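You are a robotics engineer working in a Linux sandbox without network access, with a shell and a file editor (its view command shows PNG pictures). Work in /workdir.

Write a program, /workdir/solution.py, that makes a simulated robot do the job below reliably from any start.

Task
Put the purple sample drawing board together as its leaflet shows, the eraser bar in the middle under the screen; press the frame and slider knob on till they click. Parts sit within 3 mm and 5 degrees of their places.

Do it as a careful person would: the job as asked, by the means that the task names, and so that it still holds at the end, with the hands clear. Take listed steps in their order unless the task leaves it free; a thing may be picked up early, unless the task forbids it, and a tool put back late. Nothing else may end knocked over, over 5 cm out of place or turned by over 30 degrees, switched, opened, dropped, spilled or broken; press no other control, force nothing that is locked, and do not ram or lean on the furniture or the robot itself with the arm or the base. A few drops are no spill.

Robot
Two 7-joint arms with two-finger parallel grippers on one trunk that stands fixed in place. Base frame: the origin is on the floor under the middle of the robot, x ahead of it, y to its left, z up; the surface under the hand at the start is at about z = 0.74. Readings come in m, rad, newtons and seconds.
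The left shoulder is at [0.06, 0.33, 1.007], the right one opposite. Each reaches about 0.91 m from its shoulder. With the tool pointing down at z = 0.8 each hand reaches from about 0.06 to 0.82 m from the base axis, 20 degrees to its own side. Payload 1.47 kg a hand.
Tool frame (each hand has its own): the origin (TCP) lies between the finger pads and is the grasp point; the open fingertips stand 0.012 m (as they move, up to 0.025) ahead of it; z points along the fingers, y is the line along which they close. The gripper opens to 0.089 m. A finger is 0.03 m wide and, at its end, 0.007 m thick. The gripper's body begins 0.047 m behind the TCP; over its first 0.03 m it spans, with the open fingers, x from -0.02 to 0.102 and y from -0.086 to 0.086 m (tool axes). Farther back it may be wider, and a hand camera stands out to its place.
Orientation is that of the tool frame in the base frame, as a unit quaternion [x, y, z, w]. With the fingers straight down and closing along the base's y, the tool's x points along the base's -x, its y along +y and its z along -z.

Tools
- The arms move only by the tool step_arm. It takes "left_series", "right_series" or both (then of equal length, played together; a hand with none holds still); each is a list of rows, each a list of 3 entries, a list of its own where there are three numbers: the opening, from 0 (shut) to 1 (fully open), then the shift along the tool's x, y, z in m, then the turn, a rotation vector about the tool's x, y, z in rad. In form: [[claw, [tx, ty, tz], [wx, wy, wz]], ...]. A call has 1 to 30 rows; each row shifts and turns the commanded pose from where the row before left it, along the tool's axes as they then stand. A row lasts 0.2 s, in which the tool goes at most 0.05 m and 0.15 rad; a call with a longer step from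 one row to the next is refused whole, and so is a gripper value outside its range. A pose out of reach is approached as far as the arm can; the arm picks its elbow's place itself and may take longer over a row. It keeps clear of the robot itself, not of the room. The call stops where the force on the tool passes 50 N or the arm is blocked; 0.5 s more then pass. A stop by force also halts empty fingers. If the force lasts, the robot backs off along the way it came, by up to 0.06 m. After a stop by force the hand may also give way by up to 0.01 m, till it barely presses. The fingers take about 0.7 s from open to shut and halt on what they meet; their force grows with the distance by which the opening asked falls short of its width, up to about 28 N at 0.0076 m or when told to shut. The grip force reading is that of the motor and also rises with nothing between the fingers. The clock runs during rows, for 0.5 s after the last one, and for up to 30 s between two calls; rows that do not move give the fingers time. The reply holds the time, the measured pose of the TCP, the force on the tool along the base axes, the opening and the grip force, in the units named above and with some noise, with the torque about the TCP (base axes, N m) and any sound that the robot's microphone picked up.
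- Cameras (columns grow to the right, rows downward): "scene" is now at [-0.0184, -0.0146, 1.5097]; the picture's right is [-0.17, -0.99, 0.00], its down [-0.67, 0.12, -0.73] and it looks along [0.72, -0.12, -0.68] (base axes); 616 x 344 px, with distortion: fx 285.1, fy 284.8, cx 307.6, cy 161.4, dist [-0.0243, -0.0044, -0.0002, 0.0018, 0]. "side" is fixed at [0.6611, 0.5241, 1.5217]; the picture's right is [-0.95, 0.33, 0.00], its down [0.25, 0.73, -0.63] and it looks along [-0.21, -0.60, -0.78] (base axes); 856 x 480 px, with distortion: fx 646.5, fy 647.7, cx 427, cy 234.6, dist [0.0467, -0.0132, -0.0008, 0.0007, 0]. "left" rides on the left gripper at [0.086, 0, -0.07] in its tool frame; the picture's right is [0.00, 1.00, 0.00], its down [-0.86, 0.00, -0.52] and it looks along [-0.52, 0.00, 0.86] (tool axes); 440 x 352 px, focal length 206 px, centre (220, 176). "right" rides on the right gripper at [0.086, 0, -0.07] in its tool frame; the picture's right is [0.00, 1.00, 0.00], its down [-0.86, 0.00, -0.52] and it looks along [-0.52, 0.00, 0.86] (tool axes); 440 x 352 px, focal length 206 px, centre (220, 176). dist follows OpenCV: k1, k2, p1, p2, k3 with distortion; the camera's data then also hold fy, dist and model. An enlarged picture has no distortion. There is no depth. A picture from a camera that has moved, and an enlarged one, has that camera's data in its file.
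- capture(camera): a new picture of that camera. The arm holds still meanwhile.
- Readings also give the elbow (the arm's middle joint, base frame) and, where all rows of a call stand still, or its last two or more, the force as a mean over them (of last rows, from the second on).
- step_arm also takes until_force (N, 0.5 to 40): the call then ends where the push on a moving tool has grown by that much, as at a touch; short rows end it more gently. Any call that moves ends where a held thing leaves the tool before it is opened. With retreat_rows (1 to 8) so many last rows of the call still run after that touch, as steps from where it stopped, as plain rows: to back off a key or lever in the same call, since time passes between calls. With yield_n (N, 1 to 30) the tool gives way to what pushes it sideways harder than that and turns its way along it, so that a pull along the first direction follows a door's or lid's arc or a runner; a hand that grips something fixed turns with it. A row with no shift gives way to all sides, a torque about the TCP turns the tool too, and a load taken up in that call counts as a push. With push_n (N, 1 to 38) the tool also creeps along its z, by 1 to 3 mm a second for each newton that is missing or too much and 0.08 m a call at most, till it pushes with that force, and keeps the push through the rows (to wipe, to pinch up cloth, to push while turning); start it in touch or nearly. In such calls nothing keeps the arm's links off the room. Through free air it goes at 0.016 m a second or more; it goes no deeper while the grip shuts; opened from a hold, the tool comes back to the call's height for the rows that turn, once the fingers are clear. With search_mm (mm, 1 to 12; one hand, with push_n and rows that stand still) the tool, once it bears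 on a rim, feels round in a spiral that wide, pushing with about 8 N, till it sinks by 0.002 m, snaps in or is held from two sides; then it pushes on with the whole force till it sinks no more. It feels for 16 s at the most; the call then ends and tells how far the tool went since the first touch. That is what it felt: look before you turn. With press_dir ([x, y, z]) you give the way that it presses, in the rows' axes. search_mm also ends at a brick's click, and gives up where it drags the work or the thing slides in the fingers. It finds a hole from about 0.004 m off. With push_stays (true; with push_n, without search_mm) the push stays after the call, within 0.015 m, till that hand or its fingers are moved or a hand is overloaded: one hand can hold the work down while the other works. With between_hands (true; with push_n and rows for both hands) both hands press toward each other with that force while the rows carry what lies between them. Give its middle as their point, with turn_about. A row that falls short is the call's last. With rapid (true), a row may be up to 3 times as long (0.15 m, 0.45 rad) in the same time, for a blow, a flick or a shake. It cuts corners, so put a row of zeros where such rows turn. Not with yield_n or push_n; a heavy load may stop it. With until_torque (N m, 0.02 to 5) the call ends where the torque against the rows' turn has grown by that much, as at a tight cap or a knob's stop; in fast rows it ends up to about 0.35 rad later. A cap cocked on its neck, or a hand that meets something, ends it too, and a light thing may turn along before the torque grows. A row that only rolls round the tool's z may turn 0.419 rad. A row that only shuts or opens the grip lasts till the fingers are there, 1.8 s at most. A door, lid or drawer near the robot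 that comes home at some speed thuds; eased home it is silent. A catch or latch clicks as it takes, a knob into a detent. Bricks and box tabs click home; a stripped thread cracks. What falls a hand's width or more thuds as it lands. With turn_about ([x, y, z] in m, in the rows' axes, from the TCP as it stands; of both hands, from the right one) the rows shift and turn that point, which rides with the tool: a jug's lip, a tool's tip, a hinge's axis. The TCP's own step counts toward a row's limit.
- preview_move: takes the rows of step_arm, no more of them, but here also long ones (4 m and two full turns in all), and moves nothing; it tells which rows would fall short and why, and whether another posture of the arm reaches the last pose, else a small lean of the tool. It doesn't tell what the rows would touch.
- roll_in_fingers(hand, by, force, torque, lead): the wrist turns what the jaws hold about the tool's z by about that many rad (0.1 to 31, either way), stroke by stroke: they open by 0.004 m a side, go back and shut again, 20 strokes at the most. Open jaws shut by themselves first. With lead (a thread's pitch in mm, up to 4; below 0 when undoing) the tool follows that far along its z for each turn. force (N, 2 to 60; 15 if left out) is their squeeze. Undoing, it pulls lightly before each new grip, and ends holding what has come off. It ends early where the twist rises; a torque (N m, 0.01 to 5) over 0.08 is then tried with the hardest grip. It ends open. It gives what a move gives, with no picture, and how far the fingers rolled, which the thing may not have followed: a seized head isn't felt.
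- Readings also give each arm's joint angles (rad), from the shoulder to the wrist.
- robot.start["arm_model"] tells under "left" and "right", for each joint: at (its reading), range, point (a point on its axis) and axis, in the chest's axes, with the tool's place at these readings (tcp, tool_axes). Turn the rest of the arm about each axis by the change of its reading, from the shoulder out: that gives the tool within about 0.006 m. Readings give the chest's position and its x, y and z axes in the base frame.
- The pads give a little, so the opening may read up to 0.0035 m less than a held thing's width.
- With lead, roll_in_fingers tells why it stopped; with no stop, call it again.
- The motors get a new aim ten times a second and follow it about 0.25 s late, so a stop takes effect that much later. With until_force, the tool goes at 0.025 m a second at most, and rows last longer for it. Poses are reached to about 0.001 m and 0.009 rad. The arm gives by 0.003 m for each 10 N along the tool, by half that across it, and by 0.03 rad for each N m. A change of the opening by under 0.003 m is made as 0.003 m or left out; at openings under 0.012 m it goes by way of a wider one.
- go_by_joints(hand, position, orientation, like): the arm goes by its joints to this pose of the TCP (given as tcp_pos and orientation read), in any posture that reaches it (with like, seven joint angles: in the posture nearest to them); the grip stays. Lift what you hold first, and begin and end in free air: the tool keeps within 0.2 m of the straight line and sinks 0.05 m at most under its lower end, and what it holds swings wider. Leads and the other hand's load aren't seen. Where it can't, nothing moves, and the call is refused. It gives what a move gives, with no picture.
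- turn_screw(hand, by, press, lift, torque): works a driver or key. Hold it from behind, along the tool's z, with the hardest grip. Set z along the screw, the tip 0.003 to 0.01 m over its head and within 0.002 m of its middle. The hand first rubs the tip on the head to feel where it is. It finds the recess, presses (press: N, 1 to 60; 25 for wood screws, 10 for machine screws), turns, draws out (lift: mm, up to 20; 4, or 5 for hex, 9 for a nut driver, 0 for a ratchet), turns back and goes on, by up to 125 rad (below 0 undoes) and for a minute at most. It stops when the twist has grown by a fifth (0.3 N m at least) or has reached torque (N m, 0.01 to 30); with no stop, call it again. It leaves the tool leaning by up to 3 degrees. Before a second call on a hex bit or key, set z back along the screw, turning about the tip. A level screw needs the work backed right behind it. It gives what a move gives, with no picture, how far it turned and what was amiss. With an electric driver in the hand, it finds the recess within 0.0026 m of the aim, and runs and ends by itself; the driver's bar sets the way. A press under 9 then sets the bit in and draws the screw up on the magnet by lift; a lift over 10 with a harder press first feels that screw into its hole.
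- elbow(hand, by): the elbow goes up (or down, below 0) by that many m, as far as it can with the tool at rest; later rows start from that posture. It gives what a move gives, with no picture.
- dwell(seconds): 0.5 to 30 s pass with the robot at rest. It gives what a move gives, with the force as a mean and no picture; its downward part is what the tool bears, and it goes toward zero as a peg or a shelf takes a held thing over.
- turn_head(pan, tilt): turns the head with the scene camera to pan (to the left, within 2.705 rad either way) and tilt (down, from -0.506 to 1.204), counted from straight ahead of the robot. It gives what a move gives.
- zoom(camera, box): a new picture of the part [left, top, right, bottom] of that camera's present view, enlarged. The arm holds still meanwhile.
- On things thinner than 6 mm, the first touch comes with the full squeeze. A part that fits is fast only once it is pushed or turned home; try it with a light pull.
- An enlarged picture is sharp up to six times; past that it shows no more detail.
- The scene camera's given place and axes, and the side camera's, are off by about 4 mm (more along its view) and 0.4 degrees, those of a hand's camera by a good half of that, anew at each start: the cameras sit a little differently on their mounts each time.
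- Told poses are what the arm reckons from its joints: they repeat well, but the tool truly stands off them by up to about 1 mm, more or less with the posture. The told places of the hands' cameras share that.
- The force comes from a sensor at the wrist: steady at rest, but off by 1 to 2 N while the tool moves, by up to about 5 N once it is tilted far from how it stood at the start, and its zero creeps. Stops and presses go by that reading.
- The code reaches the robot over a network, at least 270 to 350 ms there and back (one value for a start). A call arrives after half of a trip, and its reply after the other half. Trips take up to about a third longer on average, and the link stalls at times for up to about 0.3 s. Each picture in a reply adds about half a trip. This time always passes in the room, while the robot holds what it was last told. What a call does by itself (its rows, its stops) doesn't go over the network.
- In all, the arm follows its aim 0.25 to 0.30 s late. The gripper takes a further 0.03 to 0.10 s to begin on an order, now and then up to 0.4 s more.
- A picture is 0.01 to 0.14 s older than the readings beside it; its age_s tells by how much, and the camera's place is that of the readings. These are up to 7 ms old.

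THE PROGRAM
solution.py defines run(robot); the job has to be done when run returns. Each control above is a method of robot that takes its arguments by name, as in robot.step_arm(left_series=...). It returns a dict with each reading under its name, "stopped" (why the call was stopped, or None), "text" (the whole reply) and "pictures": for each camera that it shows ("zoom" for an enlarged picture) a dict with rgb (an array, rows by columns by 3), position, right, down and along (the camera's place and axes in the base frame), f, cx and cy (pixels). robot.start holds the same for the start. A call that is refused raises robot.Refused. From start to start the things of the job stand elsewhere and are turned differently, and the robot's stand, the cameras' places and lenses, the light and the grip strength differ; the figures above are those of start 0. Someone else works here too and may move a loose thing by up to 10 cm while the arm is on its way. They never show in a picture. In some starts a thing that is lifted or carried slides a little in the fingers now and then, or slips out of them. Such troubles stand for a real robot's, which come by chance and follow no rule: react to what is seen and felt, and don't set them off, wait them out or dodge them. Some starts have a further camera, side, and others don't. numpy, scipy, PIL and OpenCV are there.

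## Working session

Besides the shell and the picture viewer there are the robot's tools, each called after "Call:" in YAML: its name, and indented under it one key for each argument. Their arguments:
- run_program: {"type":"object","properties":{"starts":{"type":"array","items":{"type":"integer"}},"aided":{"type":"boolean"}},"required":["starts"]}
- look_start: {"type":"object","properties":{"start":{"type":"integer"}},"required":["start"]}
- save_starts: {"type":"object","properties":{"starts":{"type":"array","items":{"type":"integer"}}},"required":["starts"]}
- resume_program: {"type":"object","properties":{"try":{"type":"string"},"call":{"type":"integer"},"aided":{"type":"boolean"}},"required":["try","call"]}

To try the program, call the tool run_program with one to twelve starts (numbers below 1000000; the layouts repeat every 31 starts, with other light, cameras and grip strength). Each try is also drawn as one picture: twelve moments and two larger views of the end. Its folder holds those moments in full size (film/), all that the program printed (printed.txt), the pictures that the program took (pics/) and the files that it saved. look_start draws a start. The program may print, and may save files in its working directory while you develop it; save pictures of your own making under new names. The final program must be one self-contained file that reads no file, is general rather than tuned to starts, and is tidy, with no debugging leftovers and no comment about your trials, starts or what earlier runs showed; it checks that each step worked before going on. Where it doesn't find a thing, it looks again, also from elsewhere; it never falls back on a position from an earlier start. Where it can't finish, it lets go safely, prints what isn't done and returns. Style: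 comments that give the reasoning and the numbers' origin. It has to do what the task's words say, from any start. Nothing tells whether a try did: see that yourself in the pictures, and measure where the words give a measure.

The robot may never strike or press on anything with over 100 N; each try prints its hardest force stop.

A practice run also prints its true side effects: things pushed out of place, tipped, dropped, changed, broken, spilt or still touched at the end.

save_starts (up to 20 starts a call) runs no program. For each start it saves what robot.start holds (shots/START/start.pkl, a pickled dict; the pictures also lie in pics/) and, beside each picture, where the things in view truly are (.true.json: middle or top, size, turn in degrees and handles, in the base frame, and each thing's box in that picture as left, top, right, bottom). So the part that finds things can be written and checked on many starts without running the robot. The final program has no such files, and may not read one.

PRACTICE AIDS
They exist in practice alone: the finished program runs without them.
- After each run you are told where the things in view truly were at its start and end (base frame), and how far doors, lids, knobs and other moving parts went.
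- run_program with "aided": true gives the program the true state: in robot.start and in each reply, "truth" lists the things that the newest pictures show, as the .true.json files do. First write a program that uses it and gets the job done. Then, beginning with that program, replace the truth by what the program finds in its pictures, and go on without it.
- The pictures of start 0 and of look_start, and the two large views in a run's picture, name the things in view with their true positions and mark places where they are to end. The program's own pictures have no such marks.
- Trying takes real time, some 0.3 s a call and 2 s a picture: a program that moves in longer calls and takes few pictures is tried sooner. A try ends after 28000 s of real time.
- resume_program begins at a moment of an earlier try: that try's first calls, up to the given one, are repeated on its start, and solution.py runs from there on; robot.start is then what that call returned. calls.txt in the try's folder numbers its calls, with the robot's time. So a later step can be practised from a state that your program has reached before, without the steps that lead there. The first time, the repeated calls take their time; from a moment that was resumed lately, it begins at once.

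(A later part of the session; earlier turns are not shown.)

```bash
cd /workdir; cat src/f_table.py src/g_plan.py
```

```text
# ---------------------------------------------------------------------------------------------
# The table: where the parts are, and how high things stand
# ---------------------------------------------------------------------------------------------

class Relief:
    """The height above the table of whatever stands there, in cells of 1 mm."""

    CORNER = np.array([0.1, -0.8])
    SHAPE = (1600, 1100)  # rows along y, columns along x

    def __init__(self, heights=None):
        self.heights = np.zeros(self.SHAPE, np.float32) if heights is None else heights

    def fill(self, points, height):
        cells = np.round((points[:, :2] - self.CORNER) / MM * 16).astype(np.int32)
        cv2.fillPoly(self.heights, [cells], float(height), shift=4)

    def add(self, points):
        self.fill(points[ConvexHull(points[:, :2]).vertices], points[:, 2].max() - TABLE)

    def widened(self, margin):
        return Relief(grown(self.heights, margin / MM))

    def clearance(self, points):
        """How far each point is above what stands under it."""
        column, row = np.moveaxis(((points[..., :2] - self.CORNER) / MM + 0.5).astype(int), -1, 0)
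        under = self.heights[np.clip(row, 0, self.SHAPE[0] - 1), np.clip(column, 0, self.SHAPE[1] - 1)]
        return points[..., 2] - TABLE - under

    def headroom(self, poses, points):
        """The least clearance of a body, given by its points, at each of the poses."""
        return np.concatenate([
            self.clearance(points @ some[:, :3, :3].transpose(0, 2, 1) + some[:, None, :3, 3]).min(1)
            for some in np.array_split(np.asarray(poses).reshape(-1, 4, 4), 1 + len(poses) // 500)])

    def hides(self, points, eye):
        rays = (eye - points) / length(eye - points)[:, None]
        steps = np.arange(1, 50, 1.5)[:, None, None] * MM
        return (self.clearance(points + steps * rays) < -0.5 * MM).any(0)


RAIL_HEIGHT, REST_HEIGHT = 16 * MM, 20 * MM  # the wooden rest's rails, and the stops on them
STRANGER_HEIGHT = 55 * MM  # anything else; the sign letters beside the job are 50 mm tall
LEAFLET_SLOPE = 1.5  # the leaflets lean back by about 35 degrees


def stitched(pictures, grey):
    """One view from enlarged pictures that were taken from the same place."""
    tiles = [View.of(picture, grey) for picture in pictures]
    f = tiles[0].f
    low = np.min([-t.centre * f / t.f for t in tiles], 0)
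    high = np.max([(t.size - 1 - t.centre) * f / t.f for t in tiles], 0)
    rgb = np.ones((*(high - low).astype(int)[::-1], 3), np.float32)
    for t in tiles:
        to_whole = np.column_stack([np.eye(2) * f / t.f, -t.centre * f / t.f - low])
        cv2.warpAffine(t.rgb, to_whole, rgb.shape[1::-1], rgb, borderMode=cv2.BORDER_TRANSPARENT)
    return View(rgb, tiles[0].camera, f, -low)


def evenly_lit(view):
    """The view without the lamps' bright patches on the table, which would pass for white things."""
    _, saturation, value = cv2.split(view.hsv)
    bare = (saturation < 0.2) & (value > 0.7) & (value < 1.4)
    bare[:max(int(view.project((0.75, 0, TABLE))[1]), 0)] = False  # farther back stand the leaflets
    total, weight = [cv2.GaussianBlur(np.float32(image), (0, 0), 30) + 0.01 for image in (value * bare, bare)]
    return View(view.rgb / np.maximum(total / weight, 1)[..., None], view.camera, view.f, view.centre)


def expanse(view, colour, least, longest=np.inf):
    """The mask of the large things of a colour: over least squared, and no longer than longest."""
    spots = cv2.morphologyEx(view.mask(colour).view(np.uint8), cv2.MORPH_CLOSE, disc(2))
    mask = np.zeros_like(spots)
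    for contour in cv2.findContours(spots, cv2.RETR_EXTERNAL, cv2.CHAIN_APPROX_SIMPLE)[0]:
        hull = cv2.convexHull(contour)
        if cv2.contourArea(hull) > 100:
            flat = np.float32([view.on_level(uv, TABLE)[:2] for uv in hull[:, 0]])
            if cv2.contourArea(flat) > least ** 2 and max(cv2.minAreaRect(flat)[1]) < longest:
                cv2.fillConvexPoly(mask, hull, 1)
    return mask.view(bool)


class Overview:
    """A wide view of the table, with the leaflets (which show parts, too) and the rest in it."""

    def __init__(self, view):
        self.view = view
        self.leaflets = expanse(view, "white", 0.11)  # the screen is 83 mm squared
        self.rest = expanse(view, "wood", 0.1, 0.29) & ~self.leaflets  # 124 by 230 mm

    def sightings(self, part, relief):
        """(likeness, pose) for every spot that could be the part, the best first."""
        view, found = self.view, []
        for light, spot in [(light, spot) for light in lights(part.colour) for spot in blobs(view, part.colour, light)]:
            column, row = np.clip(spot[np.argmax(spot[:, 1])].astype(int), 0, view.size - 1)
            point = view.on_level(centroid(spot), TABLE)
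            known = any(likeness > 0.85 and length(T[:2, 3] - point[:2]) < 0.04 for likeness, T in found)
            if known or self.leaflets[row, column] or not 0.2 < point[0] < 0.97:
                continue
            if not plausible(view, part, spot, point, light):
                continue
            floor = TABLE + max(RAIL_HEIGHT * self.rest[row, column], -relief.clearance(point))
            best = 0, None
            # With more turns to choose from any spot looks more like the part: hence the handicaps.
            for tilts, handicap in [((0,), 0), (LEANING, 0.04), (FALLEN, 0.1)][:1 if part is CASE else 3]:
                for shape, T in match_shape(part, [view], [spot], attitudes(part, tilts), floor)[:2]:
                    if shape > 0.55 and best[0] < 0.85 - handicap:
                        fit = Fit(part, T, [view], spread(3, 1, 1 + handicap * 100, 8), 6 * MM)
                        best = max(best, ((shape + fit.score) / 2 - handicap, fit.T), key=lambda b: b[0])
            if best[0] > 0.5:
                found.append(best)
        return sorted(found, key=lambda f: -f[0])


class Table:
    def __init__(self):
        self.poses = {}  # where each thing was last seen
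        self.seated = []
        self.rest = Relief()
        self.strangers = Relief()

    def place_case(self, T):
        """What sits in the case goes with it."""
        for part in self.seated:
            self.poses[part] = T @ inverse(self.poses[CASE]) @ self.poses[part]
        self.poses[CASE] = T

    def middle(self, part):
        return carry(self.poses[part], part.middle)

    def parts_relief(self, without=None):
        without, relief = np.ravel(without), Relief()
        if CASE not in without and CASE in self.poses:
            relief.add(carry(self.poses[CASE], CASE.corners))
            for outline, floor in HOLLOWS:
                relief.fill(carry(self.poses[CASE], at_height(outline, 0) * MM), floor * MM)
        solids = [carry(T, solid) for part, T in self.poses.items() if part not in (CASE, *without)
                  for solid in part.solids]
        on_top = Relief()
        for solid in sorted(solids, key=lambda s: s[:, 2].max()):
            on_top.add(solid)
        return Relief(np.maximum(relief.heights, on_top.heights))

    def relief(self, without=None, rest=REST_HEIGHT):
        return Relief(np.maximum.reduce([self.parts_relief(without).heights, self.strangers.heights,
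                                         np.minimum(self.rest.heights, np.float32(rest))]))

    def map_the_rest(self, overview):
        """Gives a height to all that is neither table nor part.

        The view is laid flat on the table. That stretches each thing away from the camera, which
        errs on the safe side.
        """
        view = overview.view
        _, saturation, value = cv2.split(view.hsv)
        parts = np.any([view.cover(part.solids, T) for part, T in self.poses.items()], axis=0)
        explained = grown(parts, 7) | grown(overview.rest | overview.leaflets, 3)
        strange = ((saturation > 0.25) | (value > 1.3) | (value < 0.4)) & (explained == 0)
        x, y = np.meshgrid(*[np.arange(n) * MM + c for n, c in zip(Relief.SHAPE[::-1], Relief.CORNER)])
        uv = view.project(np.dstack([x, y, np.full_like(x, TABLE)]))
        on_table = view.shows(uv) & (x > 0.25)  # the table's front edge is at about x = 0.22
        rest, strange, leaflets = [cv2.morphologyEx(sample(mask.view(np.uint8), uv) * on_table, cv2.MORPH_OPEN, disc(2))
                                   for mask in (overview.rest, strange, overview.leaflets)]
        behind_foot = np.cumsum(np.maximum.accumulate(leaflets, axis=1), axis=1) * MM
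        self.rest = Relief(np.float32(rest * REST_HEIGHT))
        self.strangers = Relief(np.float32(np.maximum(grown(strange, 3) * STRANGER_HEIGHT,
                                                      np.minimum(LEAFLET_SLOPE * behind_foot, 0.3))))


# ---------------------------------------------------------------------------------------------
# Where each part belongs, and how to take it there
# ---------------------------------------------------------------------------------------------

class Seat:
    """A part's place in the case (mm).

    entry: how far above it the part meets the rim. stuck: a part that stops higher above it than
    this has not gone in. drop: from how far above it the part may be let go, because the fingers
    don't fit into its hollow.
    """

    def __init__(self, position, entry, stuck, yaw=0.0, drop=0.0):
        self.T = pose(np.array(position) * MM, yaw=yaw)
        self.entry, self.stuck, self.drop = entry * MM, stuck * MM, drop * MM


SEATS = {ERASER: Seat((0, -13, 5.2), 14.8, 6),
         SCREEN: Seat((0, 8, 12), 8, 6.8, drop=6),
         STAMPS[0]: Seat((-96, 33, 13), 7, 4.8),
         STAMPS[1]: Seat((-96, -1, 13), 7, 4.8),
         STAMPS[2]: Seat((-96, -36, 13), 7, 4.8),
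         FRAME: Seat((0, 8, 12.8), 7.2, 5.5),
         KNOB: Seat((0, -52, 21.7), 7.5, 5),
         STYLUS: Seat((96, -1.4, 20), 5.5, 4.8, yaw=np.pi / 2, drop=3.6)}
PEG = np.array([0, -39, 20]) * MM  # the part of the eraser bar that takes the knob


class Hold:
    """All the grips on one spot of a part: poses of the tool in the part's frame, with costs.

    The pads close on width, may reach down to the height lowest and bear up to the height top
    (mm). Pitching or rolling the tool lengthens the arm's reach but leaves less of the pads on the
    part. best: how far ahead of the pads' middle the spot should be; ahead, the camera sees more.
    """

    def __init__(self, spot, width, lowest, top, yaws, best=0, cost=0.0, rolls=(0,)):
        self.width, self.opening = width * MM, (width + 9) * MM
        self.skin = skin(gripper(self.width, self.opening))
        self.release_skin = skin(gripper(self.width, self.width + 4 * MM))
        grips, costs = [], []
        for pitch, roll, ahead in itertools.product([*PITCHES, *STEEP_PITCHES], np.array(rolls) * DEG, (-11, -6, 0, 7)):
            rise = (PAD + ahead * np.sign(pitch)) * abs(np.sin(pitch))
            depth = top - lowest - rise
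            for yaw in yaws if depth > max(1.5, 0.35 * (top - lowest)) else ():
                R = pointing_down(yaw * DEG, pitch) @ turn([roll, 0, 0])
                point = np.r_[spot, lowest + rise - 0.2 * width * abs(roll)] * MM
                grips.append(pose(point - R @ (ahead * MM, 0, tip_reach(self.width)), R))
                costs.append(cost + abs(pitch) / (30 * DEG) + abs(roll) / (2 * DEG)
                             + 1.5 * rise / depth + abs(ahead - best) / 16)
        self.grips, self.costs = np.array(grips), np.array(costs)


class Push:
    """Tool poses in which the fingertips, gap apart, bear on a part's top, evenly about its middle."""

    def __init__(self, gap, top, yaws):
        self.opening, self.skin = gap, skin(gripper(gap))
        grips, costs = [], []
        for pitch, yaw in itertools.product(PITCHES, yaws):
            R = pointing_down(yaw * DEG, pitch)
            lowest = (-PAD * MM * np.sign(pitch), 0, tip_reach(gap))
            grips.append(pose(UP * top * MM - R @ lowest, R))
            costs.append(abs(pitch) / (30 * DEG) + 0.5 * bool(pitch))
        self.grips, self.costs = np.array(grips), np.array(costs)


class Lift:
    """Grips across the handle of a part that has fallen over and lies at pose T.

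    The handle is taken at the pads' rear corner, which is the lowest once the hand has pitched
    forward to stand the part up.
    """

    def __init__(self, T, handle, width):
        self.width, self.opening = width * MM, (width + 9) * MM
        self.skin = skin(gripper(self.width, self.opening))
        axis = np.arctan2(T[1, 2], T[0, 2])
        yaws = np.arange(0, 360, 15 if tilt_of(T) > 165 * DEG else 180) * DEG + axis
        turns = [pointing_down(yaw, pitch * DEG) for yaw in yaws for pitch in (-10, -5, 0, 10, 20, 30)]
        spots = [(x * MM, 0, tip_reach(self.width) - 3.5 * MM) for x in (-9.5, 9.5)]
        grips = [pose(carry(T, np.array(handle) * MM) - R @ spots[int(R[:, 0] @ T[:3, 2] < -0.3)], R) for R in turns]
        self.grips, self.costs = inverse(T) @ np.array(grips), np.zeros(len(grips))


PITCHES = np.arange(-24, 41, 8) * DEG
STEEP_PITCHES = np.array([48, 56, 62]) * DEG  # good enough only for fetching a far part nearer
ALL_ROUND, ALONG_X, ALONG_Y = range(0, 360, 15), (0, 180), (90, 270)
HOLDS = {
    # The bar between flat pads can't turn; the peg serves where the bar can't be got at.
    ERASER: [Hold((0, y), 12, 1.3, 5.6, ALONG_Y, cost=abs(y) / 50) for y in (-15, 0, 15)]
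    + [Hold((0, -39), 10.6, 7.5, 16, ALL_ROUND, cost=1.5), Hold((0, -39), 7, 17, 23, ALL_ROUND, cost=4)],
    # Only the screen's upper part is taken, so that the rest is in the recess when it is let go.
    SCREEN: [Hold((0, 0), 58, 2.8, 7, ALONG_X, rolls=(0, -1.5, 1.5, -3, 3, -4, 4))]
    + [Hold((x, 0), 58, 2.8, 7, ALONG_X, cost=6) for x in (-40, 40)],
    FRAME: [Hold((x, y), 22, 9, 14.5, ALONG_X, cost=abs(x) / 30) for x in (-26, 0, 26) for y in (-36, 36)]
    + [Hold((x, 0), 21, 9, 14.5, ALONG_Y, cost=2) for x in (-65.5, 65.5)],
    KNOB: [Hold((0, 0), 21, 3, 11.5, ALL_ROUND, best=7), Hold((0, 0), 21, 7.5, 11.5, ALL_ROUND, best=7, cost=2)],
    STYLUS: [Hold((x, 0), 11, -2.8, 0, ALONG_X, cost=abs(x - 3) / 5) for x in (3, -20, 30)],
    **dict.fromkeys(STAMPS, [Hold((0, 0), 12.4, 10.5, 21, ALL_ROUND, best=7)])}

# Half-open fingers splay under a push, so they are used shut or wide open. Wide open they bear
# on the frame's two long walls if they stand at a slant to it.
PUSHES = {FRAME: [Push(FULLY_OPEN, 16, [a + b for a in ALONG_X for b in (-45, -35, -25, 25, 35, 45)])],
          KNOB: [Push(0, 14.8, ALL_ROUND)]}
HANDLES = {ERASER: ((0, -39, 13), 10.6), KNOB: ((0, 0, 6.5), 21), **dict.fromkeys(STAMPS, ((0, 0, 16.5), 12.4))}

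Plan = collections.namedtuple("Plan", "cost arm hold grip target staged")
STAGING_COST = 3.5  # a second carry is one more chance to slip: it has to save a poor grip


class Planner:
    """Chooses the arm and the grip, and a stop on the table if no one grip serves both ends."""

    def __init__(self, table, arms, part, holds=HOLDS):
        self.table, self.arms, self.part, self.holds = table, arms, part, holds[part]
        self.choices = [(hold, grip) for hold in self.holds for grip in hold.grips]
        self.grip_costs = (np.concatenate([hold.costs for hold in self.holds])
                           + 0.3 * np.array([[arm.parked] for arm in arms]))
        relief = table.relief(without=part)
        self.close, self.roomy = relief.widened(1.5 * MM), relief.widened(6 * MM)

    def costs(self, poses, close, drop=0.0, releasing=False):
        """By pose of the part, arm and grip: the cost of having the hand there."""
        costs = []
        for hold in self.holds:
            tools = np.asarray(poses)[:, None] @ hold.grips
            strain = np.stack([arm.strain(tools) for arm in self.arms], 1)
            reached = np.isfinite(strain).any(1)
            points = hold.release_skin if releasing else hold.skin
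            crowding = np.full(reached.shape, np.inf)
            if reached.any():
                crowding[reached] = np.where(close.headroom(tools[reached], points) + drop < 0.2 * MM, np.inf,
                                             np.clip(-self.roomy.headroom(tools[reached], points) / (5 * MM), 0, 2))
            costs.append(strain + crowding[:, None])
        return np.concatenate(costs, -1)

    def free_spots(self, seat):
        """Places on the bare table that both hands reach, those with the least detour first."""
        room = cv2.distanceTransform((self.roomy.heights == 0).view(np.uint8), cv2.DIST_L2, 3) * MM
        spots = np.array([(x, y, TABLE) for x in np.arange(0.36, 0.62, 0.03) for y in np.arange(-0.15, 0.16, 0.03)])
        column, row = ((spots[:, :2] - Relief.CORNER) / MM).astype(int).T
        lack = np.maximum(self.part.radius + 30 * MM - room[row, column], 0)
        far = np.maximum(np.max([length(spots - arm.shoulder) for arm in self.arms], 0) - 0.66, 0)
        detour = length(spots - self.table.middle(self.part)) + length(spots - seat[:3, 3])
        return spots[np.argsort(detour + 5 * far + 30 * lack)]

    def cheapest(self, costs, targets, staged=False):
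        target, arm, choice = np.unravel_index(np.argmin(costs), costs.shape)
        return Plan(costs.min(), self.arms[arm], *self.choices[choice], targets[target], staged)

    def in_place(self):
        """The cheapest Plan for getting at the part where it is."""
        poses = [self.table.poses[self.part]]
        return self.cheapest(self.costs(poses, self.close) + self.grip_costs, poses)

    def taking(self, shunned):
        """By arm and grip: the cost of taking the part. shunned: tool poses at which that failed."""
        T, relief = self.table.poses[self.part], self.close
        if self.table.rest.clearance(np.r_[T[:2, 3], TABLE]) < 0:
            # The rest is known only as a block, so it counts no higher than what lies on it.
            lowest = carry(T, self.part.corners)[:, 2].min() - TABLE
            relief = self.table.relief(self.part, rest=max(lowest - 1.5 * MM, 0)).widened(1.5 * MM)
        costs = self.costs([T], relief)[0] + self.grip_costs
        for failed in shunned:
            costs += 3 * np.array([length(offset(T @ grip, failed) * (1, 1, 1, 0.03, 0.03, 0.03)) < 0.02
                                   for _, grip in self.choices])
        return costs

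    def plan(self, seat, shunned=()):
        """The cheapest Plan for bringing the part to the pose seat."""
        part, taking = self.part, self.taking(shunned)
        seats = part.twins(seat)
        seating = self.costs(seats, self.close, SEATS[part].drop, releasing=True)
        seating[..., [grip[2, 0] > np.sin(PITCHES[-1] + DEG) for _, grip in self.choices]] = np.inf
        plans = [self.cheapest(taking + seating, seats)]
        if plans[0].cost > STAGING_COST:
            spot = self.free_spots(seat)[0]
            stops = np.array([part.resting(pose(spot, yaw=yaw), TABLE) for yaw in np.arange(12) * 30 * DEG])
            stopping = self.costs(stops, self.close)
            onward = (stopping + seating.min(0) + self.grip_costs).min((1, 2), keepdims=True)
            plans.append(self.cheapest(taking + stopping + onward + STAGING_COST, stops, staged=True))
        return min(plans, key=lambda plan: plan.cost)

    def righting(self, shunned):
        """The Plan that leaves a fallen part as nearly upright as can be, for it to tip back by itself.

        The hand pitches outward by 56 degrees, where the wrist still clears the table. A part that
        points the wrong way for this is only put down in a better direction.
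        """
        taking, plans = self.taking(shunned), []
        for spot in self.free_spots(self.table.poses[self.part])[:40:4]:
            for arm, costs in zip(self.arms, taking):
                for (hold, grip), cost in zip(self.choices, costs):
                    for swing, pitch in ((0, 56), (90, 0)) if np.isfinite(cost) else ():
                        R = pointing_down(arm.heading(spot) + swing * DEG, pitch * DEG) @ grip[:3, :3].T
                        stop = self.part.resting(pose(spot, R), TABLE)
                        if self.roomy.headroom([stop @ grip], hold.skin) > -2 * MM:
                            total = cost + arm.strain(stop @ grip) + tilt_of(stop) / (8 * DEG)
                            plans.append(Plan(total, arm, hold, grip, stop, True))
        return min(plans, key=lambda plan: plan.cost, default=Plan(np.inf, *[None] * 5))
```

```bash
cd /workdir && sed -n 1,300p src/h_job.py
```

```text
# ---------------------------------------------------------------------------------------------
# The job
# ---------------------------------------------------------------------------------------------

TRIES = 6  # for each part
FLAT_ON_TABLE = np.array([1, 1, 0.1, 0.02, 0.02, 1])  # narrows a spread for what stands on the table

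# How a held part may have moved in the fingers. One picture tells little about depth, so the
# freer a move, the better it has to fit. Each is: that handicap, the spread in the hand's level
# axes, and the moves (ahead, down, spin) from which fits begin; all in mm and degrees.
SLIDES = [(0, down, 0) for down in (0, 2, 4, 6, 8)]
SLIPS = [(0, (0.4, 0.4, 0.2, 0.3, 0.3, 1), [(0, 0, 0)]),
         (0.06, (0.4, 0.4, 0.2, 0.3, 0.3, 1), [(-1.3, 0, 0), (1.3, 0, 0)]),
         (0.15, (0.1, 0.3, 1, 0.2, 0.5, 1), SLIDES),
         (0.15, (0.4, 0.4, 0.4, 0.3, 0.5, 5), [(0, 0, spin) for spin in (-20, -10, 10, 20)]),
         (0.25, (0.8, 0.3, 1, 1.6, 4, 1), SLIDES),
         (0.33, (1.5, 0.8, 1.5, 2, 6, 6), list(itertools.product((-3, 0, 3), (0, 4), (-10, 0, 10))))]


def rolled_upright(T):
    """The stylus looks the same however it is rolled, so take its y as level."""
    y = np.cross(UP, T[:3, 0])
    y /= length(y)
    return pose(T[:3, 3], np.column_stack([T[:3, 0], y, np.cross(T[:3, 0], y)]))


def best_of(fits):
    """A pose that hides most of the part is easy to fit, so the number of edges found counts too."""
    most = max(fit.count * fit.score for fit in fits)
    return max(fits, key=lambda fit: fit.score * min(fit.count * fit.score / (0.8 * most + 1), 1))


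class Job:
    def __init__(self, robot):
        self.link = Link(robot)
        self.arms = [Arm(self.link, side) for side in ("left", "right")]
        self.table = Table()
        self.head_error = np.zeros(3)  # what puts the head camera's places on those of the hands
        self.shunned = []  # tool poses at which a grip failed
        self.mistaken = []  # places where a close look showed no part
        self.clicked = set()
        self.presses = collections.Counter()
        self.load = None  # (part, its pose in the tool frame) while one is held
        self.case_measured = False
        self.leniency = 0.0  # after each failure with a part, a somewhat poorer fit has to do

    # -- getting about

    def handiest(self, point):
        return min(self.arms, key=lambda arm: length(arm.shoulder - point) + 0.1 * arm.parked)

    def travel(self, arm, goal):
        """Brings the arm to the goal in its usual posture, with the other one out of the way."""
        for other in self.arms:
            if other is not arm and not other.parked:
                self.park(other)
        if arm.parked:
            arm.swing_to(arm.ready_for(goal))
        self.cross(arm, goal)
        if arm.contorted:
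            note("contorted", arm.reading("joint angles"))
            self.cross(arm, arm.ready_for(goal))
            arm.swing_to(arm.aim)
            self.cross(arm, goal)

    def cross(self, arm, goal):
        """Goes up, across and down, clear of all that is known, to the goal or as low over it as is safe."""
        body, margin, carried = skin(gripper(max(arm.gap, arm.opening))), 20 * MM, None
        if self.load:
            carried, held = self.load
            body, margin = np.vstack([body, carry(held, carried.hull_points)]), 10 * MM
        relief = self.table.relief(without=carried).widened(10 * MM)
        way = np.array([arm.aim] + arm.route(arm.aim, goal, stride=0.01))
        safe = way[:, 2, 3] + margin - relief.headroom(way, body)
        corners = [shifted(T, UP * max(safe.max() - T[2, 3], 0)) for T in (arm.aim, goal)]
        end = shifted(goal, UP * max(safe[-1] - goal[2, 3], 0))
        if corners[0][2, 3] > arm.aim[2, 3] + MM:
            arm.rise(corners[0][2, 3] - arm.aim[2, 3])
        if corners[1][2, 3] > end[2, 3] + MM:
            arm.go(corners[1], within=4 * MM)
        arm.go(end)

    def park(self, arm):
        """Beside its shoulder a hand is clear of the other arm and of the head camera's view."""
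        place = np.array([0.33, 0.56 * arm.sign, 0.98])
        if arm.aim[2, 3] < 0.86:
            arm.rise(0.87 - arm.aim[2, 3])
        arm.go(pose(place, pointing_down(arm.heading(place) - 0.6 * arm.sign)), within=0.01)
        if arm.contorted:  # an elbow that leans inward would hide the table from the head
            arm.swing_to(arm.aim)
        arm.parked = True

    def views_of(self, arm, point, size, swings):
        views = []
        for swing in swings:
            self.travel(arm, arm.viewpoint(point, swing * DEG, max(0.19, 0.85 * size)))
            views.append(arm.look(point, size))
        return views

    # -- finding things

    def overview(self):
        """The table as the head camera sees it, in four enlarged pictures."""
        for arm in self.arms:
            if not arm.parked:
                self.park(arm)
        self.link("turn_head", pan=0, tilt=0.9)
        whole = self.link("capture", camera="scene")["pictures"]["scene"]
        uv = View.of(whole).project([(x, y, TABLE) for x in (0.3, 0.95) for y in (-0.56, 0.54)])
        columns, rows = np.linspace(uv.min(0), uv.max(0), 3).T
        tiles = [self.link("zoom", camera="scene", box=[columns[i] - 3, rows[k] - 3, columns[i + 1] + 3, rows[k + 1] + 3])
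                 ["pictures"]["zoom"] for i in (0, 1) for k in (0, 1)]
        view = evenly_lit(stitched(tiles, table_grey(whole)))
        view.camera = shifted(view.camera, self.head_error)
        return Overview(view)

    def survey(self):
        """Finds the case, the loose parts and all else on the table anew."""
        overview, table = self.overview(), self.table
        found = overview.sightings(CASE, Relief())
        if not found:
            raise Trouble("the case is not to be seen")
        seen, known = found[0][1], table.poses.get(CASE)
        if known is None or length(seen[:2, 3] - known[:2, 3]) > 5 * MM or abs(np.sin(yaw_of(seen) - yaw_of(known))) > 0.04:
            if known is not None and np.cos(yaw_of(seen) - yaw_of(known)) < 0:
                seen = seen @ pose(yaw=np.pi)  # from afar its two ends look alike
            table.place_case(seen)
            self.case_measured = False
        self.sight_parts(overview)
        if not self.case_measured:
            self.measure_case(self.handiest(seen[:3, 3]))
            shift = (table.poses[CASE] - seen)[:3, 3] * (1, 1, 0)
            self.head_error += shift
            overview.view.camera = shifted(overview.view.camera, shift)
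            self.sight_parts(overview)

    def sight_parts(self, overview):
        table = self.table
        loose = [part for part in PARTS if part not in table.seated]
        for part in loose:
            table.poses.pop(part, None)
        relief = table.parts_relief()
        for part in loose:
            self.sight(part, overview, relief)
        table.map_the_rest(overview)

    def sight(self, part, overview, relief):
        found = [(likeness - 0.3 * sum(length(T[:2, 3] - p[:2]) < 0.02 for p in self.mistaken), T)
                 for likeness, T in overview.sightings(part, relief)]
        likeness, T = max(found, key=lambda f: f[0], default=(0, None))
        if likeness > 0.2:
            self.table.poses[part] = T

    def search(self, part):
        """Looks over the table with the hands, from both sides, for a part that the head can't see."""
        places = [self.table.middle(CASE)] + [np.array([x, y, TABLE]) for y in (0.2, -0.2) for x in (0.7, 0.45)]
        for place, swing in itertools.product(places, (-75, 75)):
            view, = self.views_of(self.handiest(place), place, 0.33, [swing])
            self.sight(part, Overview(view), self.table.parts_relief())
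            if part in self.table.poses:
                return
        raise Trouble("it is not to be seen")

    def measure_case(self, arm):
        """Three views from round the case show where it is, and how the camera sits on the hand."""
        table, first = self.table, arm.mount is None
        self.case_measured = False
        views = self.views_of(arm, table.middle(CASE), 0.28, (50 * arm.sign, 0, -50 * arm.sign))
        spots = [blob_near(view, CASE, table.middle(CASE)) for view in views]
        if any(spot is None for spot in spots):
            raise Trouble("the case is not where it was")
        relief = table.parts_relief(without=CASE).widened(2 * MM)
        turns = [table.poses[CASE][:3, :3] @ turn(UP * a) for a in (0, np.pi)]
        fit = max((Fit(CASE, pose(np.r_[T[:2, 3], TABLE], yaw=yaw_of(T)), views, spread(5, 1, 1, 3) * FLAT_ON_TABLE,
                       7 * MM, relief, calibrate=first)
                   for _, T in match_shape(CASE, views, spots, turns, TABLE)), key=lambda fit: fit.score)
        if fit.score < 0.65:
            raise Trouble("the case is not where it was")
        if first:
            arm.mount = fit.mount
        table.place_case(fit.T)
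        self.case_measured = True

    def refit_case(self, views, relief):
        """The case as these views show it: a part in them then shares the camera's errors.

        The case is light, so a finger or a part that rubs on it may have pushed it along.
        """
        relief, best = relief.widened(2 * MM), None
        for across, yaw, reach in (0.8, 0.25, 2), (3, 1.5, 6), (6, 3, 12):
            fit = Fit(CASE, self.table.poses[CASE], views, spread(across, 4, 2, yaw) * FLAT_ON_TABLE, reach * MM, relief)
            best = fit if best is None or fit.score > best.score + 0.05 else best
            if best.score > 0.88:
                break
        if best.score < 0.66 - self.leniency / 2:
            self.case_measured = False
            raise Trouble("the case is not where it was")
        self.table.place_case(best.T)
        for view, sway in zip(views, best.sways):
            view.camera, view.sway = shifted(view.camera, sway), 0.1 * MM

    def seat(self, part):
        """Where the part belongs. The knob belongs on the eraser's peg, wherever that has slid."""
        case = self.table.poses[CASE]
        seat = SEATS[part].T.copy()
        if part is KNOB:
            seat[:2, 3] = carry(inverse(case) @ self.table.poses[ERASER], PEG)[:2]
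        return case @ seat

    def near_seat(self, part):
        return length(self.table.middle(part) - carry(self.seat(part), part.middle)) < 20 * MM

    def misplacement(self, part):
        """How far the part is from its seat: (aside, above), both at its worst corner."""
        T = self.table.poses[part]
        corners = part.corners * ((0, 0, 1) if part.turns == ROUND else (1, 0, 0) if part is STYLUS else 1)
        errors = min((carry(T, corners) - carry(seat, corners) for seat in part.twins(self.seat(part))),
                     key=lambda e: length(e).max())
        note(f"aside {length(errors[:, :2]).max() / MM:.2f} above {errors[:, 2].max() / MM:.2f}")
        return length(errors[:, :2]).max(), errors[:, 2].max()

    def locate(self, arm, part):
        """Measures the part, however it lies, in two views from near by."""
        table, point = self.table, self.table.middle(part)
        if arm.mount is None:
            self.measure_case(arm)
        at_home = part in table.seated or self.near_seat(part)
        swings = sorted((-35, 35), key=lambda s: abs(s * DEG - arm.twist(yaw_of(arm.aim), arm.aim[:3, 3])))
        views = self.views_of(arm, point, max(2 * part.radius + 45 * MM, 0.13 * at_home), swings)
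        if at_home:
            self.refit_case(views, table.parts_relief(without=CASE))
        guesses = [table.poses[part]]
        if at_home:
            seat = min(part.twins(self.seat(part)), key=lambda T: length(offset(T, guesses[0])[3:]))
            slides = range(-40, 41, 4) if part is ERASER and SCREEN in table.seated else [0]
            guesses += [seat @ pose((x * MM, 0, 0)) for x in slides]
        relief = table.parts_relief(without=part).widened(1 * MM)
        fits = [Fit(part, T, views, spread(2, 2, 3, 3), 3 * MM, relief) for T in guesses]
        fits.append(Fit(part, guesses[0], views, spread(4, 2, 3, 4), 8 * MM, relief))
        for tilts, light in itertools.product(((0, *LEANING), FALLEN), lights(part.colour)):
            spots = [blob_near(view, part, point, light) for view in views]
            if any(spot is None for spot in spots):
                continue
            for _, T in match_shape(part, views, spots, attitudes(part, tilts), point[2] - part.middle[2])[:6]:
                fits.append(Fit(part, T, views, spread(3, 4, 10, 8), 4 * MM, relief))
            if best_of(fits).score > 0.85:
                break
        fit = best_of(fits)
        if fit.score < 0.55 or fit.count < 60:
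            self.mistaken.append(point)
            raise Trouble("it is not where it seemed to be")
        if fit.score < 0.78 - self.leniency:  # right fits score 0.85 and more, those on a wrong edge 0.7
            raise Trouble("it can't be made out clearly")
        table.poses[part] = rolled_upright(fit.T) if part is STYLUS else fit.T

        # That a thing stands level, or on the table, is known better than it can be seen.
        if tilt_of(table.poses[part]) < 15 * DEG:
            level = pose(table.middle(part), yaw=yaw_of(table.poses[part])) @ pose(-part.middle)
            standing = part.resting(level, TABLE)
            T, up = (standing, 0.15) if abs(level[2, 3] - standing[2, 3]) < 2.5 * MM else (level, 1.5)
            upright = Fit(part, T, views, spread(1.5, up, 0.02, 1.5), 2 * MM, relief)
            if upright.score > fit.score - (0.15 if part.radius < 25 * MM else 0.05):
                table.poses[part] = upright.T

    # -- handling them

    def grasp(self, part, plan):
        arm, hold, table = plan.arm, plan.hold, self.table
        if not np.isfinite(plan.cost):
            raise Trouble("no grip reaches it")
        if arm.mount is None:
            self.measure_case(arm)
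        self.travel(arm, shifted(table.poses[part] @ plan.grip, UP * 20 * MM))
        # It may have been moved meanwhile, and this posture has its own small errors.
        view = arm.look(table.middle(part), 2 * part.radius + 15 * MM)
        fit = Fit(part, table.poses[part], [view], spread(1, 0.3, 0.2, 1), 3 * MM, table.parts_relief(part).widened(1 * MM))
        if fit.score < 0.68 - self.leniency:
            raise Trouble("it is no longer where it was")
        table.poses[part] = fit.T
        grip = fit.T @ plan.grip
        self.shunned.append(grip)
        arm.opening = hold.opening
        arm.go(shifted(grip, UP * (arm.aim[2, 3] - grip[2, 3])), within=0.9 * MM)
        touched = arm.lower(arm.aim[2, 3] - grip[2, 3])
        if touched and arm.tool[2, 3] > grip[2, 3] + 1.2 * MM:
            raise Trouble("the fingers met something on the way down")
        arm.go(shifted(grip, UP * 0.7 * MM * touched), within=0.8 * MM)
        arm.open_to(0)
        if not -3.5 * MM < arm.gap - hold.width < 2 * MM:  # the pads give by up to 3.5 mm
            arm.open_to(max(hold.opening, arm.gap + 5 * MM))
            raise Trouble("the fingers did not close on it")
        self.shunned.pop()
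        # Closing has brought the part to the middle between the pads.
        self.load = part, shifted(inverse(arm.tool) @ fit.T, (0, (inverse(grip) @ arm.tool)[1, 3], 0))

    def look_at_load(self, arm):
        part, held = self.load
        view = arm.look(carry(arm.tool @ held, part.middle), max(2 * part.radius + 10 * MM, 0.11))
```

```bash
cd /workdir && sed -n 300,545p src/h_job.py; cat src/z_dev.py
```

```text
        view = arm.look(carry(arm.tool @ held, part.middle), max(2 * part.radius + 10 * MM, 0.11))
        view.untinted = 0.45  # so close over the case, glossy sides take on its colour
        return view

    def refit_load(self, arm, view):
        """Measures the held part. It is mostly as it was taken, but it may have slid or turned."""
        part, held = self.load
        axes, fit, merit = turn(UP * lean_and_yaw(arm.tool)[1]), None, -1
        for handicap, unsure, moves in SLIPS:
            guesses = [nudged(arm.tool @ held, np.r_[axes @ (ahead, 0, -down) * MM, UP * spin * DEG])
                       for ahead, down, spin in moves]
            best = best_of([Fit(part, T, [view], np.repeat([MM, DEG], 3) * unsure,
                                (1.5 if handicap < 0.1 else 2.5) * MM, axes=axes) for T in guesses])
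            if best.score - handicap > merit:
                fit, merit = best, best.score - handicap
            if fit.score > 0.85:
                break
        note("load", fit.score, merit)
        if fit.score < 0.5 - self.leniency:
            raise Trouble("it is not in the fingers as it was")
        self.load = part, inverse(arm.tool) @ fit.T
        view.in_front += [(fit.T, faces) for faces in part.faces]
        return fit.T

    def align(self, arm, twin, height):
        """Brings the held part straight over its seat, by pictures that show it and the case."""
        part = self.load[0]
        for _ in range(3):
            view = self.look_at_load(arm)
            T = self.refit_load(arm, view)
            self.refit_case([view], self.table.parts_relief(without=(CASE, part)))
            goal = shifted(self.seat(part) @ twin, UP * height)
            error = carry(T, part.corners) - carry(goal, part.corners)
            note(f"align: {length(error[:, :2]).max() / MM:.2f} {abs(error[:, 2]).max() / MM:.2f}")
            goal = goal @ inverse(self.load[1])
            if length(error).max() < 2.5 * MM:
                break
            arm.go(shifted(goal, UP * max(arm.aim[2, 3] - goal[2, 3], 0)))
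            if arm.aim[2, 3] - goal[2, 3] > 0.5 * MM and arm.lower(arm.aim[2, 3] - goal[2, 3], gently=2 * MM):
                raise Trouble("it met something over its place")
        arm.settle(goal, carry(self.load[1], part.corners))

    def insert(self, part, plan):
        arm, seat = plan.arm, SEATS[part]
        twin = inverse(self.seat(part)) @ plan.target
        twin[:3, 3] = 0
        self.travel(arm, shifted(plan.target, UP * (seat.entry + 10 * MM)) @ inverse(self.load[1]))

        def missing():
            return (arm.tool @ self.load[1] - self.seat(part))[2, 3]

        for attempt in range(4):
            self.align(arm, twin, seat.entry + 2 * MM)
            arm.lower(missing() + 0.5 * MM, gently=1)
            note(f"down: missing {missing() / MM:.1f}")
            if missing() > seat.stuck and attempt:
                inward = -turn(UP * arm.heading(arm.aim[:3, 3]))[:, 0]
                way = arm.aim[:3, :3].T @ (0.47 * inward - UP)
                arm.play([arm.aim], push_n=8, search_mm=3, press_dir=(way / length(way)).tolist())
                note(f"searched: missing {missing() / MM:.1f}")
            if missing() < seat.stuck:
                break
            arm.rise(seat.entry + 3 * MM - missing())
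        else:
            raise Trouble("it does not go in")
        self.let_go(arm)
        self.table.poses[part] = self.seat(part) @ twin

    def let_go(self, arm):
        part, held = self.load
        self.table.poses[part], self.load = arm.tool @ held, None
        arm.rise(0.7 * MM)  # fingers that bear on the case would drag it along as they open
        arm.open_to(arm.gap + 5 * MM)
        arm.rise(25 * MM)
        arm.open_to(FULLY_OPEN)

    def set_down(self, arm, target):
        tool = target @ inverse(self.load[1])
        self.travel(arm, shifted(tool, UP * 10 * MM))
        arm.lower(arm.aim[2, 3] - tool[2, 3] + 1.5 * MM, gently=10 * MM)
        self.let_go(arm)

    def has_clicked(self, part):
        """A click that is heard while the frame or the knob is being put on is that part's."""
        if self.link.clicks and part in PUSHES:
            self.clicked.add(part)
        self.link.clicks = 0
        return part in self.clicked

    def press_home(self, part):
        plan = Planner(self.table, self.arms, part, PUSHES).in_place()
        if not np.isfinite(plan.cost):
            raise Trouble("the fingertips can't get at it")
        arm, tool = plan.arm, plan.target @ plan.grip
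        self.travel(arm, shifted(tool, UP * 20 * MM))
        arm.open_to(plan.hold.opening)
        arm.go(shifted(tool, UP * 6 * MM))
        arm.press(13 * MM)
        self.presses[part] += 1
        arm.rise(20 * MM)
        arm.open_to(FULLY_OPEN)

    def find_peg(self, arm):
        """The eraser bar may have slid. A knob that stands level over the slot is on its peg."""
        table = self.table
        x, y, z = (inverse(table.poses[CASE] @ SEATS[KNOB].T) @ table.poses[KNOB])[:3, 3]
        if abs(x) < 42 * MM and abs(y) < 3 * MM and abs(z) < 4 * MM and tilt_of(table.poses[KNOB]) < 10 * DEG:
            table.poses[ERASER] = self.seat(ERASER) @ pose((x, 0, 0))
        elif not self.near_seat(KNOB):  # else it hides the peg
            self.locate(self.handiest(table.middle(ERASER)), ERASER)

    def centre_slider(self):
        """The eraser bar runs lightly, so it may have left the middle. The knob slides it back."""
        table = self.table
        for _ in range(4):
            case = table.poses[CASE]
            away = case[:3, 0] * (inverse(case) @ table.poses[KNOB])[0, 3]
            table.poses[ERASER] = shifted(self.seat(ERASER), away)
            note(f"slider {length(away) / MM:.1f}")
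            if length(away) < 1.3 * MM:  # the bar's play adds up to 1.2 mm at its middle
                return
            plan = Planner(table, self.arms, KNOB).in_place()
            self.grasp(KNOB, plan)
            plan.arm.play(plan.arm.route(plan.arm.aim, shifted(plan.arm.aim, -away), stride=3 * MM), until_force=10)
            self.let_go(plan.arm)
            table.poses[ERASER] = self.seat(ERASER)
            self.locate(plan.arm, KNOB)
        raise Trouble("the slider does not stay in the middle")

    def install(self, part):
        table = self.table
        if part not in table.poses:
            self.search(part)
        arm = self.handiest(table.middle(part))
        for _ in range(6):
            self.locate(arm, part)
            if part is KNOB:
                self.find_peg(arm)
            aside, above = self.misplacement(part)
            if part in PUSHES:
                # Before its click it stands 1.5 mm high.
                fast = self.has_clicked(part) or self.presses[part] > 1 and above < 0.7 * MM
                in_place = abs(above) < 4 * MM and (aside < 5 * MM or fast)
            else:
                # The height of a small, round part is seen less well; but on a rim it stands 5 mm high.
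                fast = in_place = aside < 2 * MM and above < (1.5 if part in (ERASER, SCREEN) else 3.2) * MM
            if in_place and fast:
                table.seated.append(part)
                return
            if in_place:
                self.press_home(part)
                continue
            if part in HANDLES and tilt_of(table.poses[part]) > 50 * DEG:
                lift = {part: [Lift(table.poses[part], *HANDLES[part])]}
                plan = Planner(table, self.arms, part, lift).righting(self.shunned)
            else:
                plan = Planner(table, self.arms, part).plan(self.seat(part), self.shunned)
            self.grasp(part, plan)
            arm = plan.arm
            arm.rise(15 * MM)
            if plan.staged:
                self.set_down(arm, plan.target)
            else:
                self.insert(part, plan)
        raise Trouble("it does not sit")

    def inspect(self):
        """A last look at the parts that the later steps could have disturbed."""
        table = self.table
        for part in (*STAMPS, KNOB):
            table.seated.remove(part)
            self.locate(self.handiest(table.middle(part)), part)
            if part is not KNOB and max(self.misplacement(part)) > 3.2 * MM:
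                raise Trouble(f"the {part.name} has left its place")
            table.seated.append(part)
        self.centre_slider()

    def recover(self):
        """Puts down what is still held, and leaves both hands open and off the table."""
        for arm in self.arms:
            if arm.parked:
                continue
            arm.aim = arm.tool
            if self.load and arm.gap > 3 * MM and self.has_clicked(self.load[0]):
                self.let_go(arm)
            elif self.load and arm.gap > 3 * MM:
                part, held = self.load
                spot = Planner(self.table, self.arms, part).free_spots(arm.tool)[0]
                stops = np.array([part.resting(pose(spot, turn(UP * yaw * DEG) @ (arm.tool @ held)[:3, :3]), TABLE)
                                  for yaw in (0, -30, 30, -60, 60, -90, 90)])
                self.set_down(arm, stops[np.argmin(arm.strain(stops @ inverse(held)) + 0.1 * np.arange(7))])
            elif self.load:
                self.table.poses.pop(self.load[0])
            self.load = None
            if arm.opening < FULLY_OPEN:
                arm.open_to(max(arm.opening, arm.gap + 5 * MM))
                arm.rise(30 * MM)
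                arm.open_to(FULLY_OPEN)

    def do(self):
        """Works through the leaflet. Returns whether all is done and has been inspected."""
        failures, surveyed = collections.Counter(), False
        while max(failures.values(), default=0) < TRIES:
            part = next((part for part in PARTS if part not in self.table.seated), None)
            self.leniency = 0.06 * failures[part]
            try:
                if not surveyed:
                    self.recover()
                    self.survey()
                    surveyed = True
                if part is None:
                    self.inspect()
                    return True
                self.install(part)
            except Trouble as trouble:
                print(f"{part.name if part else 'last look'}: {trouble}")
                failures[part] += 1
                surveyed = False
        return False

    def withdraw(self):
        try:
            self.recover()
        except Trouble:  # there is no way to a free spot, so it is put down where it is
            for arm in self.arms:
                if self.load and not arm.parked:
                    arm.aim = arm.tool
                    arm.lower(arm.aim[2, 3] - TABLE)
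                    self.let_go(arm)
        for arm in self.arms:
            if not arm.parked:
                self.park(arm)


def run(robot):
    job = Job(robot)
    done = job.do()
    try:
        job.withdraw()
    except Trouble as trouble:
        print(f"The hands could not be withdrawn: {trouble}")
    undone = [part.name for part in PARTS if part not in job.table.seated]
    print("The drawing board is put together." if done else f"Not done: {', '.join(undone) or 'centring the slider'}.")


# ------------------------------------ development hooks (not in the final program)
import os, pickle, time, traceback
np.set_printoptions(suppress=True, precision=2, linewidth=900)
_LOG = open("log.txt", "a", buffering=1)
_S = dict(calls=0, pics=0, job=None, fits=[], t=time.time())
def note(*a):
    print(f"[{_S['calls']}]", *a, file=_LOG)
_call = Link.__call__
def _logged(self, control, **k):
    r = _call(self, control, **k); _S['calls'] += 1
    opts = {a: b for a, b in k.items() if 'series' not in a and a not in ('box', 'press_dir')}
    if control == 'step_arm' and (opts or r['stopped'] or 'heard' in r):
        h = 'left' if 'left_series' in k else 'right'
        extra = [l for l in r['text'].split('\n') if not l.startswith(('left_', 'right_', 'chest', 'head', 'clock', 'left joints', 'right joints'))]
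        note('   ', h[0], opts, 'F', r[h + '_contact_force'], 'gap', r[h + '_finger_gap'], 'z', r[h + '_tcp_pos'][2], ' | '.join(extra).replace('; the commanded pose is now the measured one', '').replace('the force on the tool changed by as much as was asked', 'touch')[:360])
    return r
Link.__call__ = _logged
_look = Arm.look
def _look2(self, point, size):
    v = _look(self, point, size); v.n = _S['calls']; return v
Arm.look = _look2
_fit = Fit.__init__
def _fit2(self, part, guess, views, unsure, reach, relief=None, **k):
    _fit(self, part, guess, views, unsure, reach, relief, **k)
    if hasattr(views[0], 'n'): _S['fits'].append((self, part, guess, views, relief))
Fit.__init__ = _fit2
def _flush():
    groups = {}
    for f in _S['fits']: groups.setdefault((f[3][0].n, f[1].name), []).append(f)
    _S['fits'] = []
    os.makedirs('ov', exist_ok=True)
    for (n, name), fs in groups.items():
        fit = best_of([f[0] for f in fs]); fit, part, guess, views, relief = next(f for f in fs if f[0] is fit)
        d = offset(fit.T, fs[0][2])
        note(f'    fit {n} {name}', np.array([f[0].score for f in fs]), fit.count, 'd', np.r_[d[:3] / MM, d[3:] / DEG], 'z', round((fit.T[2, 3] - TABLE) / MM, 1), 'tilt', round(tilt_of(fit.T) / DEG, 1))
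        for v in views:
            im = np.clip(v.rgb * 140, 0, 255).astype(np.uint8)[..., ::-1].copy()
            cam = v.camera @ fit.mount
            keep = v.in_front
            if part is not CASE: v.in_front = keep[:8]
            P, uv, N, t = edge_points(part, fit.T, v, cam, relief); v.in_front = keep
            if len(P):
                e, ok = nearest_edges(v, uv, N, 2.5, v.tint(part.colour), t)
                for p, o in zip(uv, ok & (abs(e) < 1.1)): cv2.circle(im, tuple(np.round(p * 16).astype(int)), 10, (0, 255, 0) if o else (0, 0, 255), -1, shift=4)
            cv2.imwrite(f'ov/{v.n:03d}_{name.split()[0]}.jpg', im)
def _wrap(cls, name, show=None):
    f = getattr(cls, name)
    def g(self, *a, **k):
        if show is None: note(name, *[getattr(x, 'name', getattr(x, 'side', '')) for x in a], f"t={_S['job'].link.readings['clock']:.0f}" if _S['job'] else '')
        try:
            r = f(self, *a, **k)
            if show: show(self, r, *a)
            return r
        except Trouble as t:
            if not hasattr(t, 'told'): t.told = 1; note('TROUBLE', name, t)
            raise
        finally: _flush()
    setattr(cls, name, g)
for _n in ('survey', 'measure_case', 'locate', 'grasp', 'insert', 'set_down', 'install', 'recover', 'press_home', 'search', 'inspect'):
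    if hasattr(Job, _n): _wrap(Job, _n)
_wrap(Job, 'refit_case', lambda s, r, *a: None)
def _plan(s, p, *a):
    if p.arm is None: return note("  plan none")
    note(f"  plan {p.arm.side} hold {s.holds.index(p.hold)} pitch {np.degrees(np.arcsin(p.grip[2, 0])):.0f} roll {np.degrees(np.arcsin(p.grip[2, 1])):.0f} cost {p.cost:.1f} staged {p.staged} tilt after {tilt_of(p.target) / DEG:.0f}")
for _n in ('plan', 'in_place', 'righting'): _wrap(Planner, _n, _plan)
_wrap(Arm, 'go', lambda s, r, goal, *a: note('    go miss', np.r_[offset(s.tool, goal)[:3] / MM, offset(s.tool, goal)[3:] / DEG]) if os.environ.get('GO') else None)
def _sight(s, r, ov):
    note('  sighted', {p.name[:3]: tuple(int(x) for x in s.table.middle(p) * 1e3 - (0, 0, 740)) + (int(tilt_of(T) / DEG),) for p, T in s.table.poses.items()})
    cv2.imwrite(f"ov/{_S['calls']:03d}_survey.jpg", np.clip(ov.view.rgb * 140, 0, 255).astype(np.uint8)[..., ::-1])
_wrap(Job, 'sight_parts', _sight)
_lal = Job.look_at_load
def _lal2(self, arm):
    v = _lal(self, arm); os.makedirs('held', exist_ok=True)
    pickle.dump(dict(part=self.load[0].name, held=self.load[1], tool=arm.tool, rgb=v.rgb.astype(np.float16), camera=v.camera, f=v.f, centre=v.centre,
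                     in_front=v.in_front, gap=arm.gap, poses={p.name: T for p, T in self.table.poses.items()}), open(f'held/{v.n:03d}.pkl', 'wb'))
    return v
Job.look_at_load = _lal2
_init = Job.__init__
def _init2(self, robot):
    _init(self, robot); _S['job'] = self; os.makedirs('ov', exist_ok=True)
Job.__init__ = _init2
_run = run
def run(robot):
    try: _run(robot)
    except Exception: note(traceback.format_exc()); raise
    finally: note('mounts', [None if a.mount is None else offset(a.mount, np.eye(4)) * 1e3 for a in _S['job'].arms], 'real', round(time.time() - _S['t']))
```

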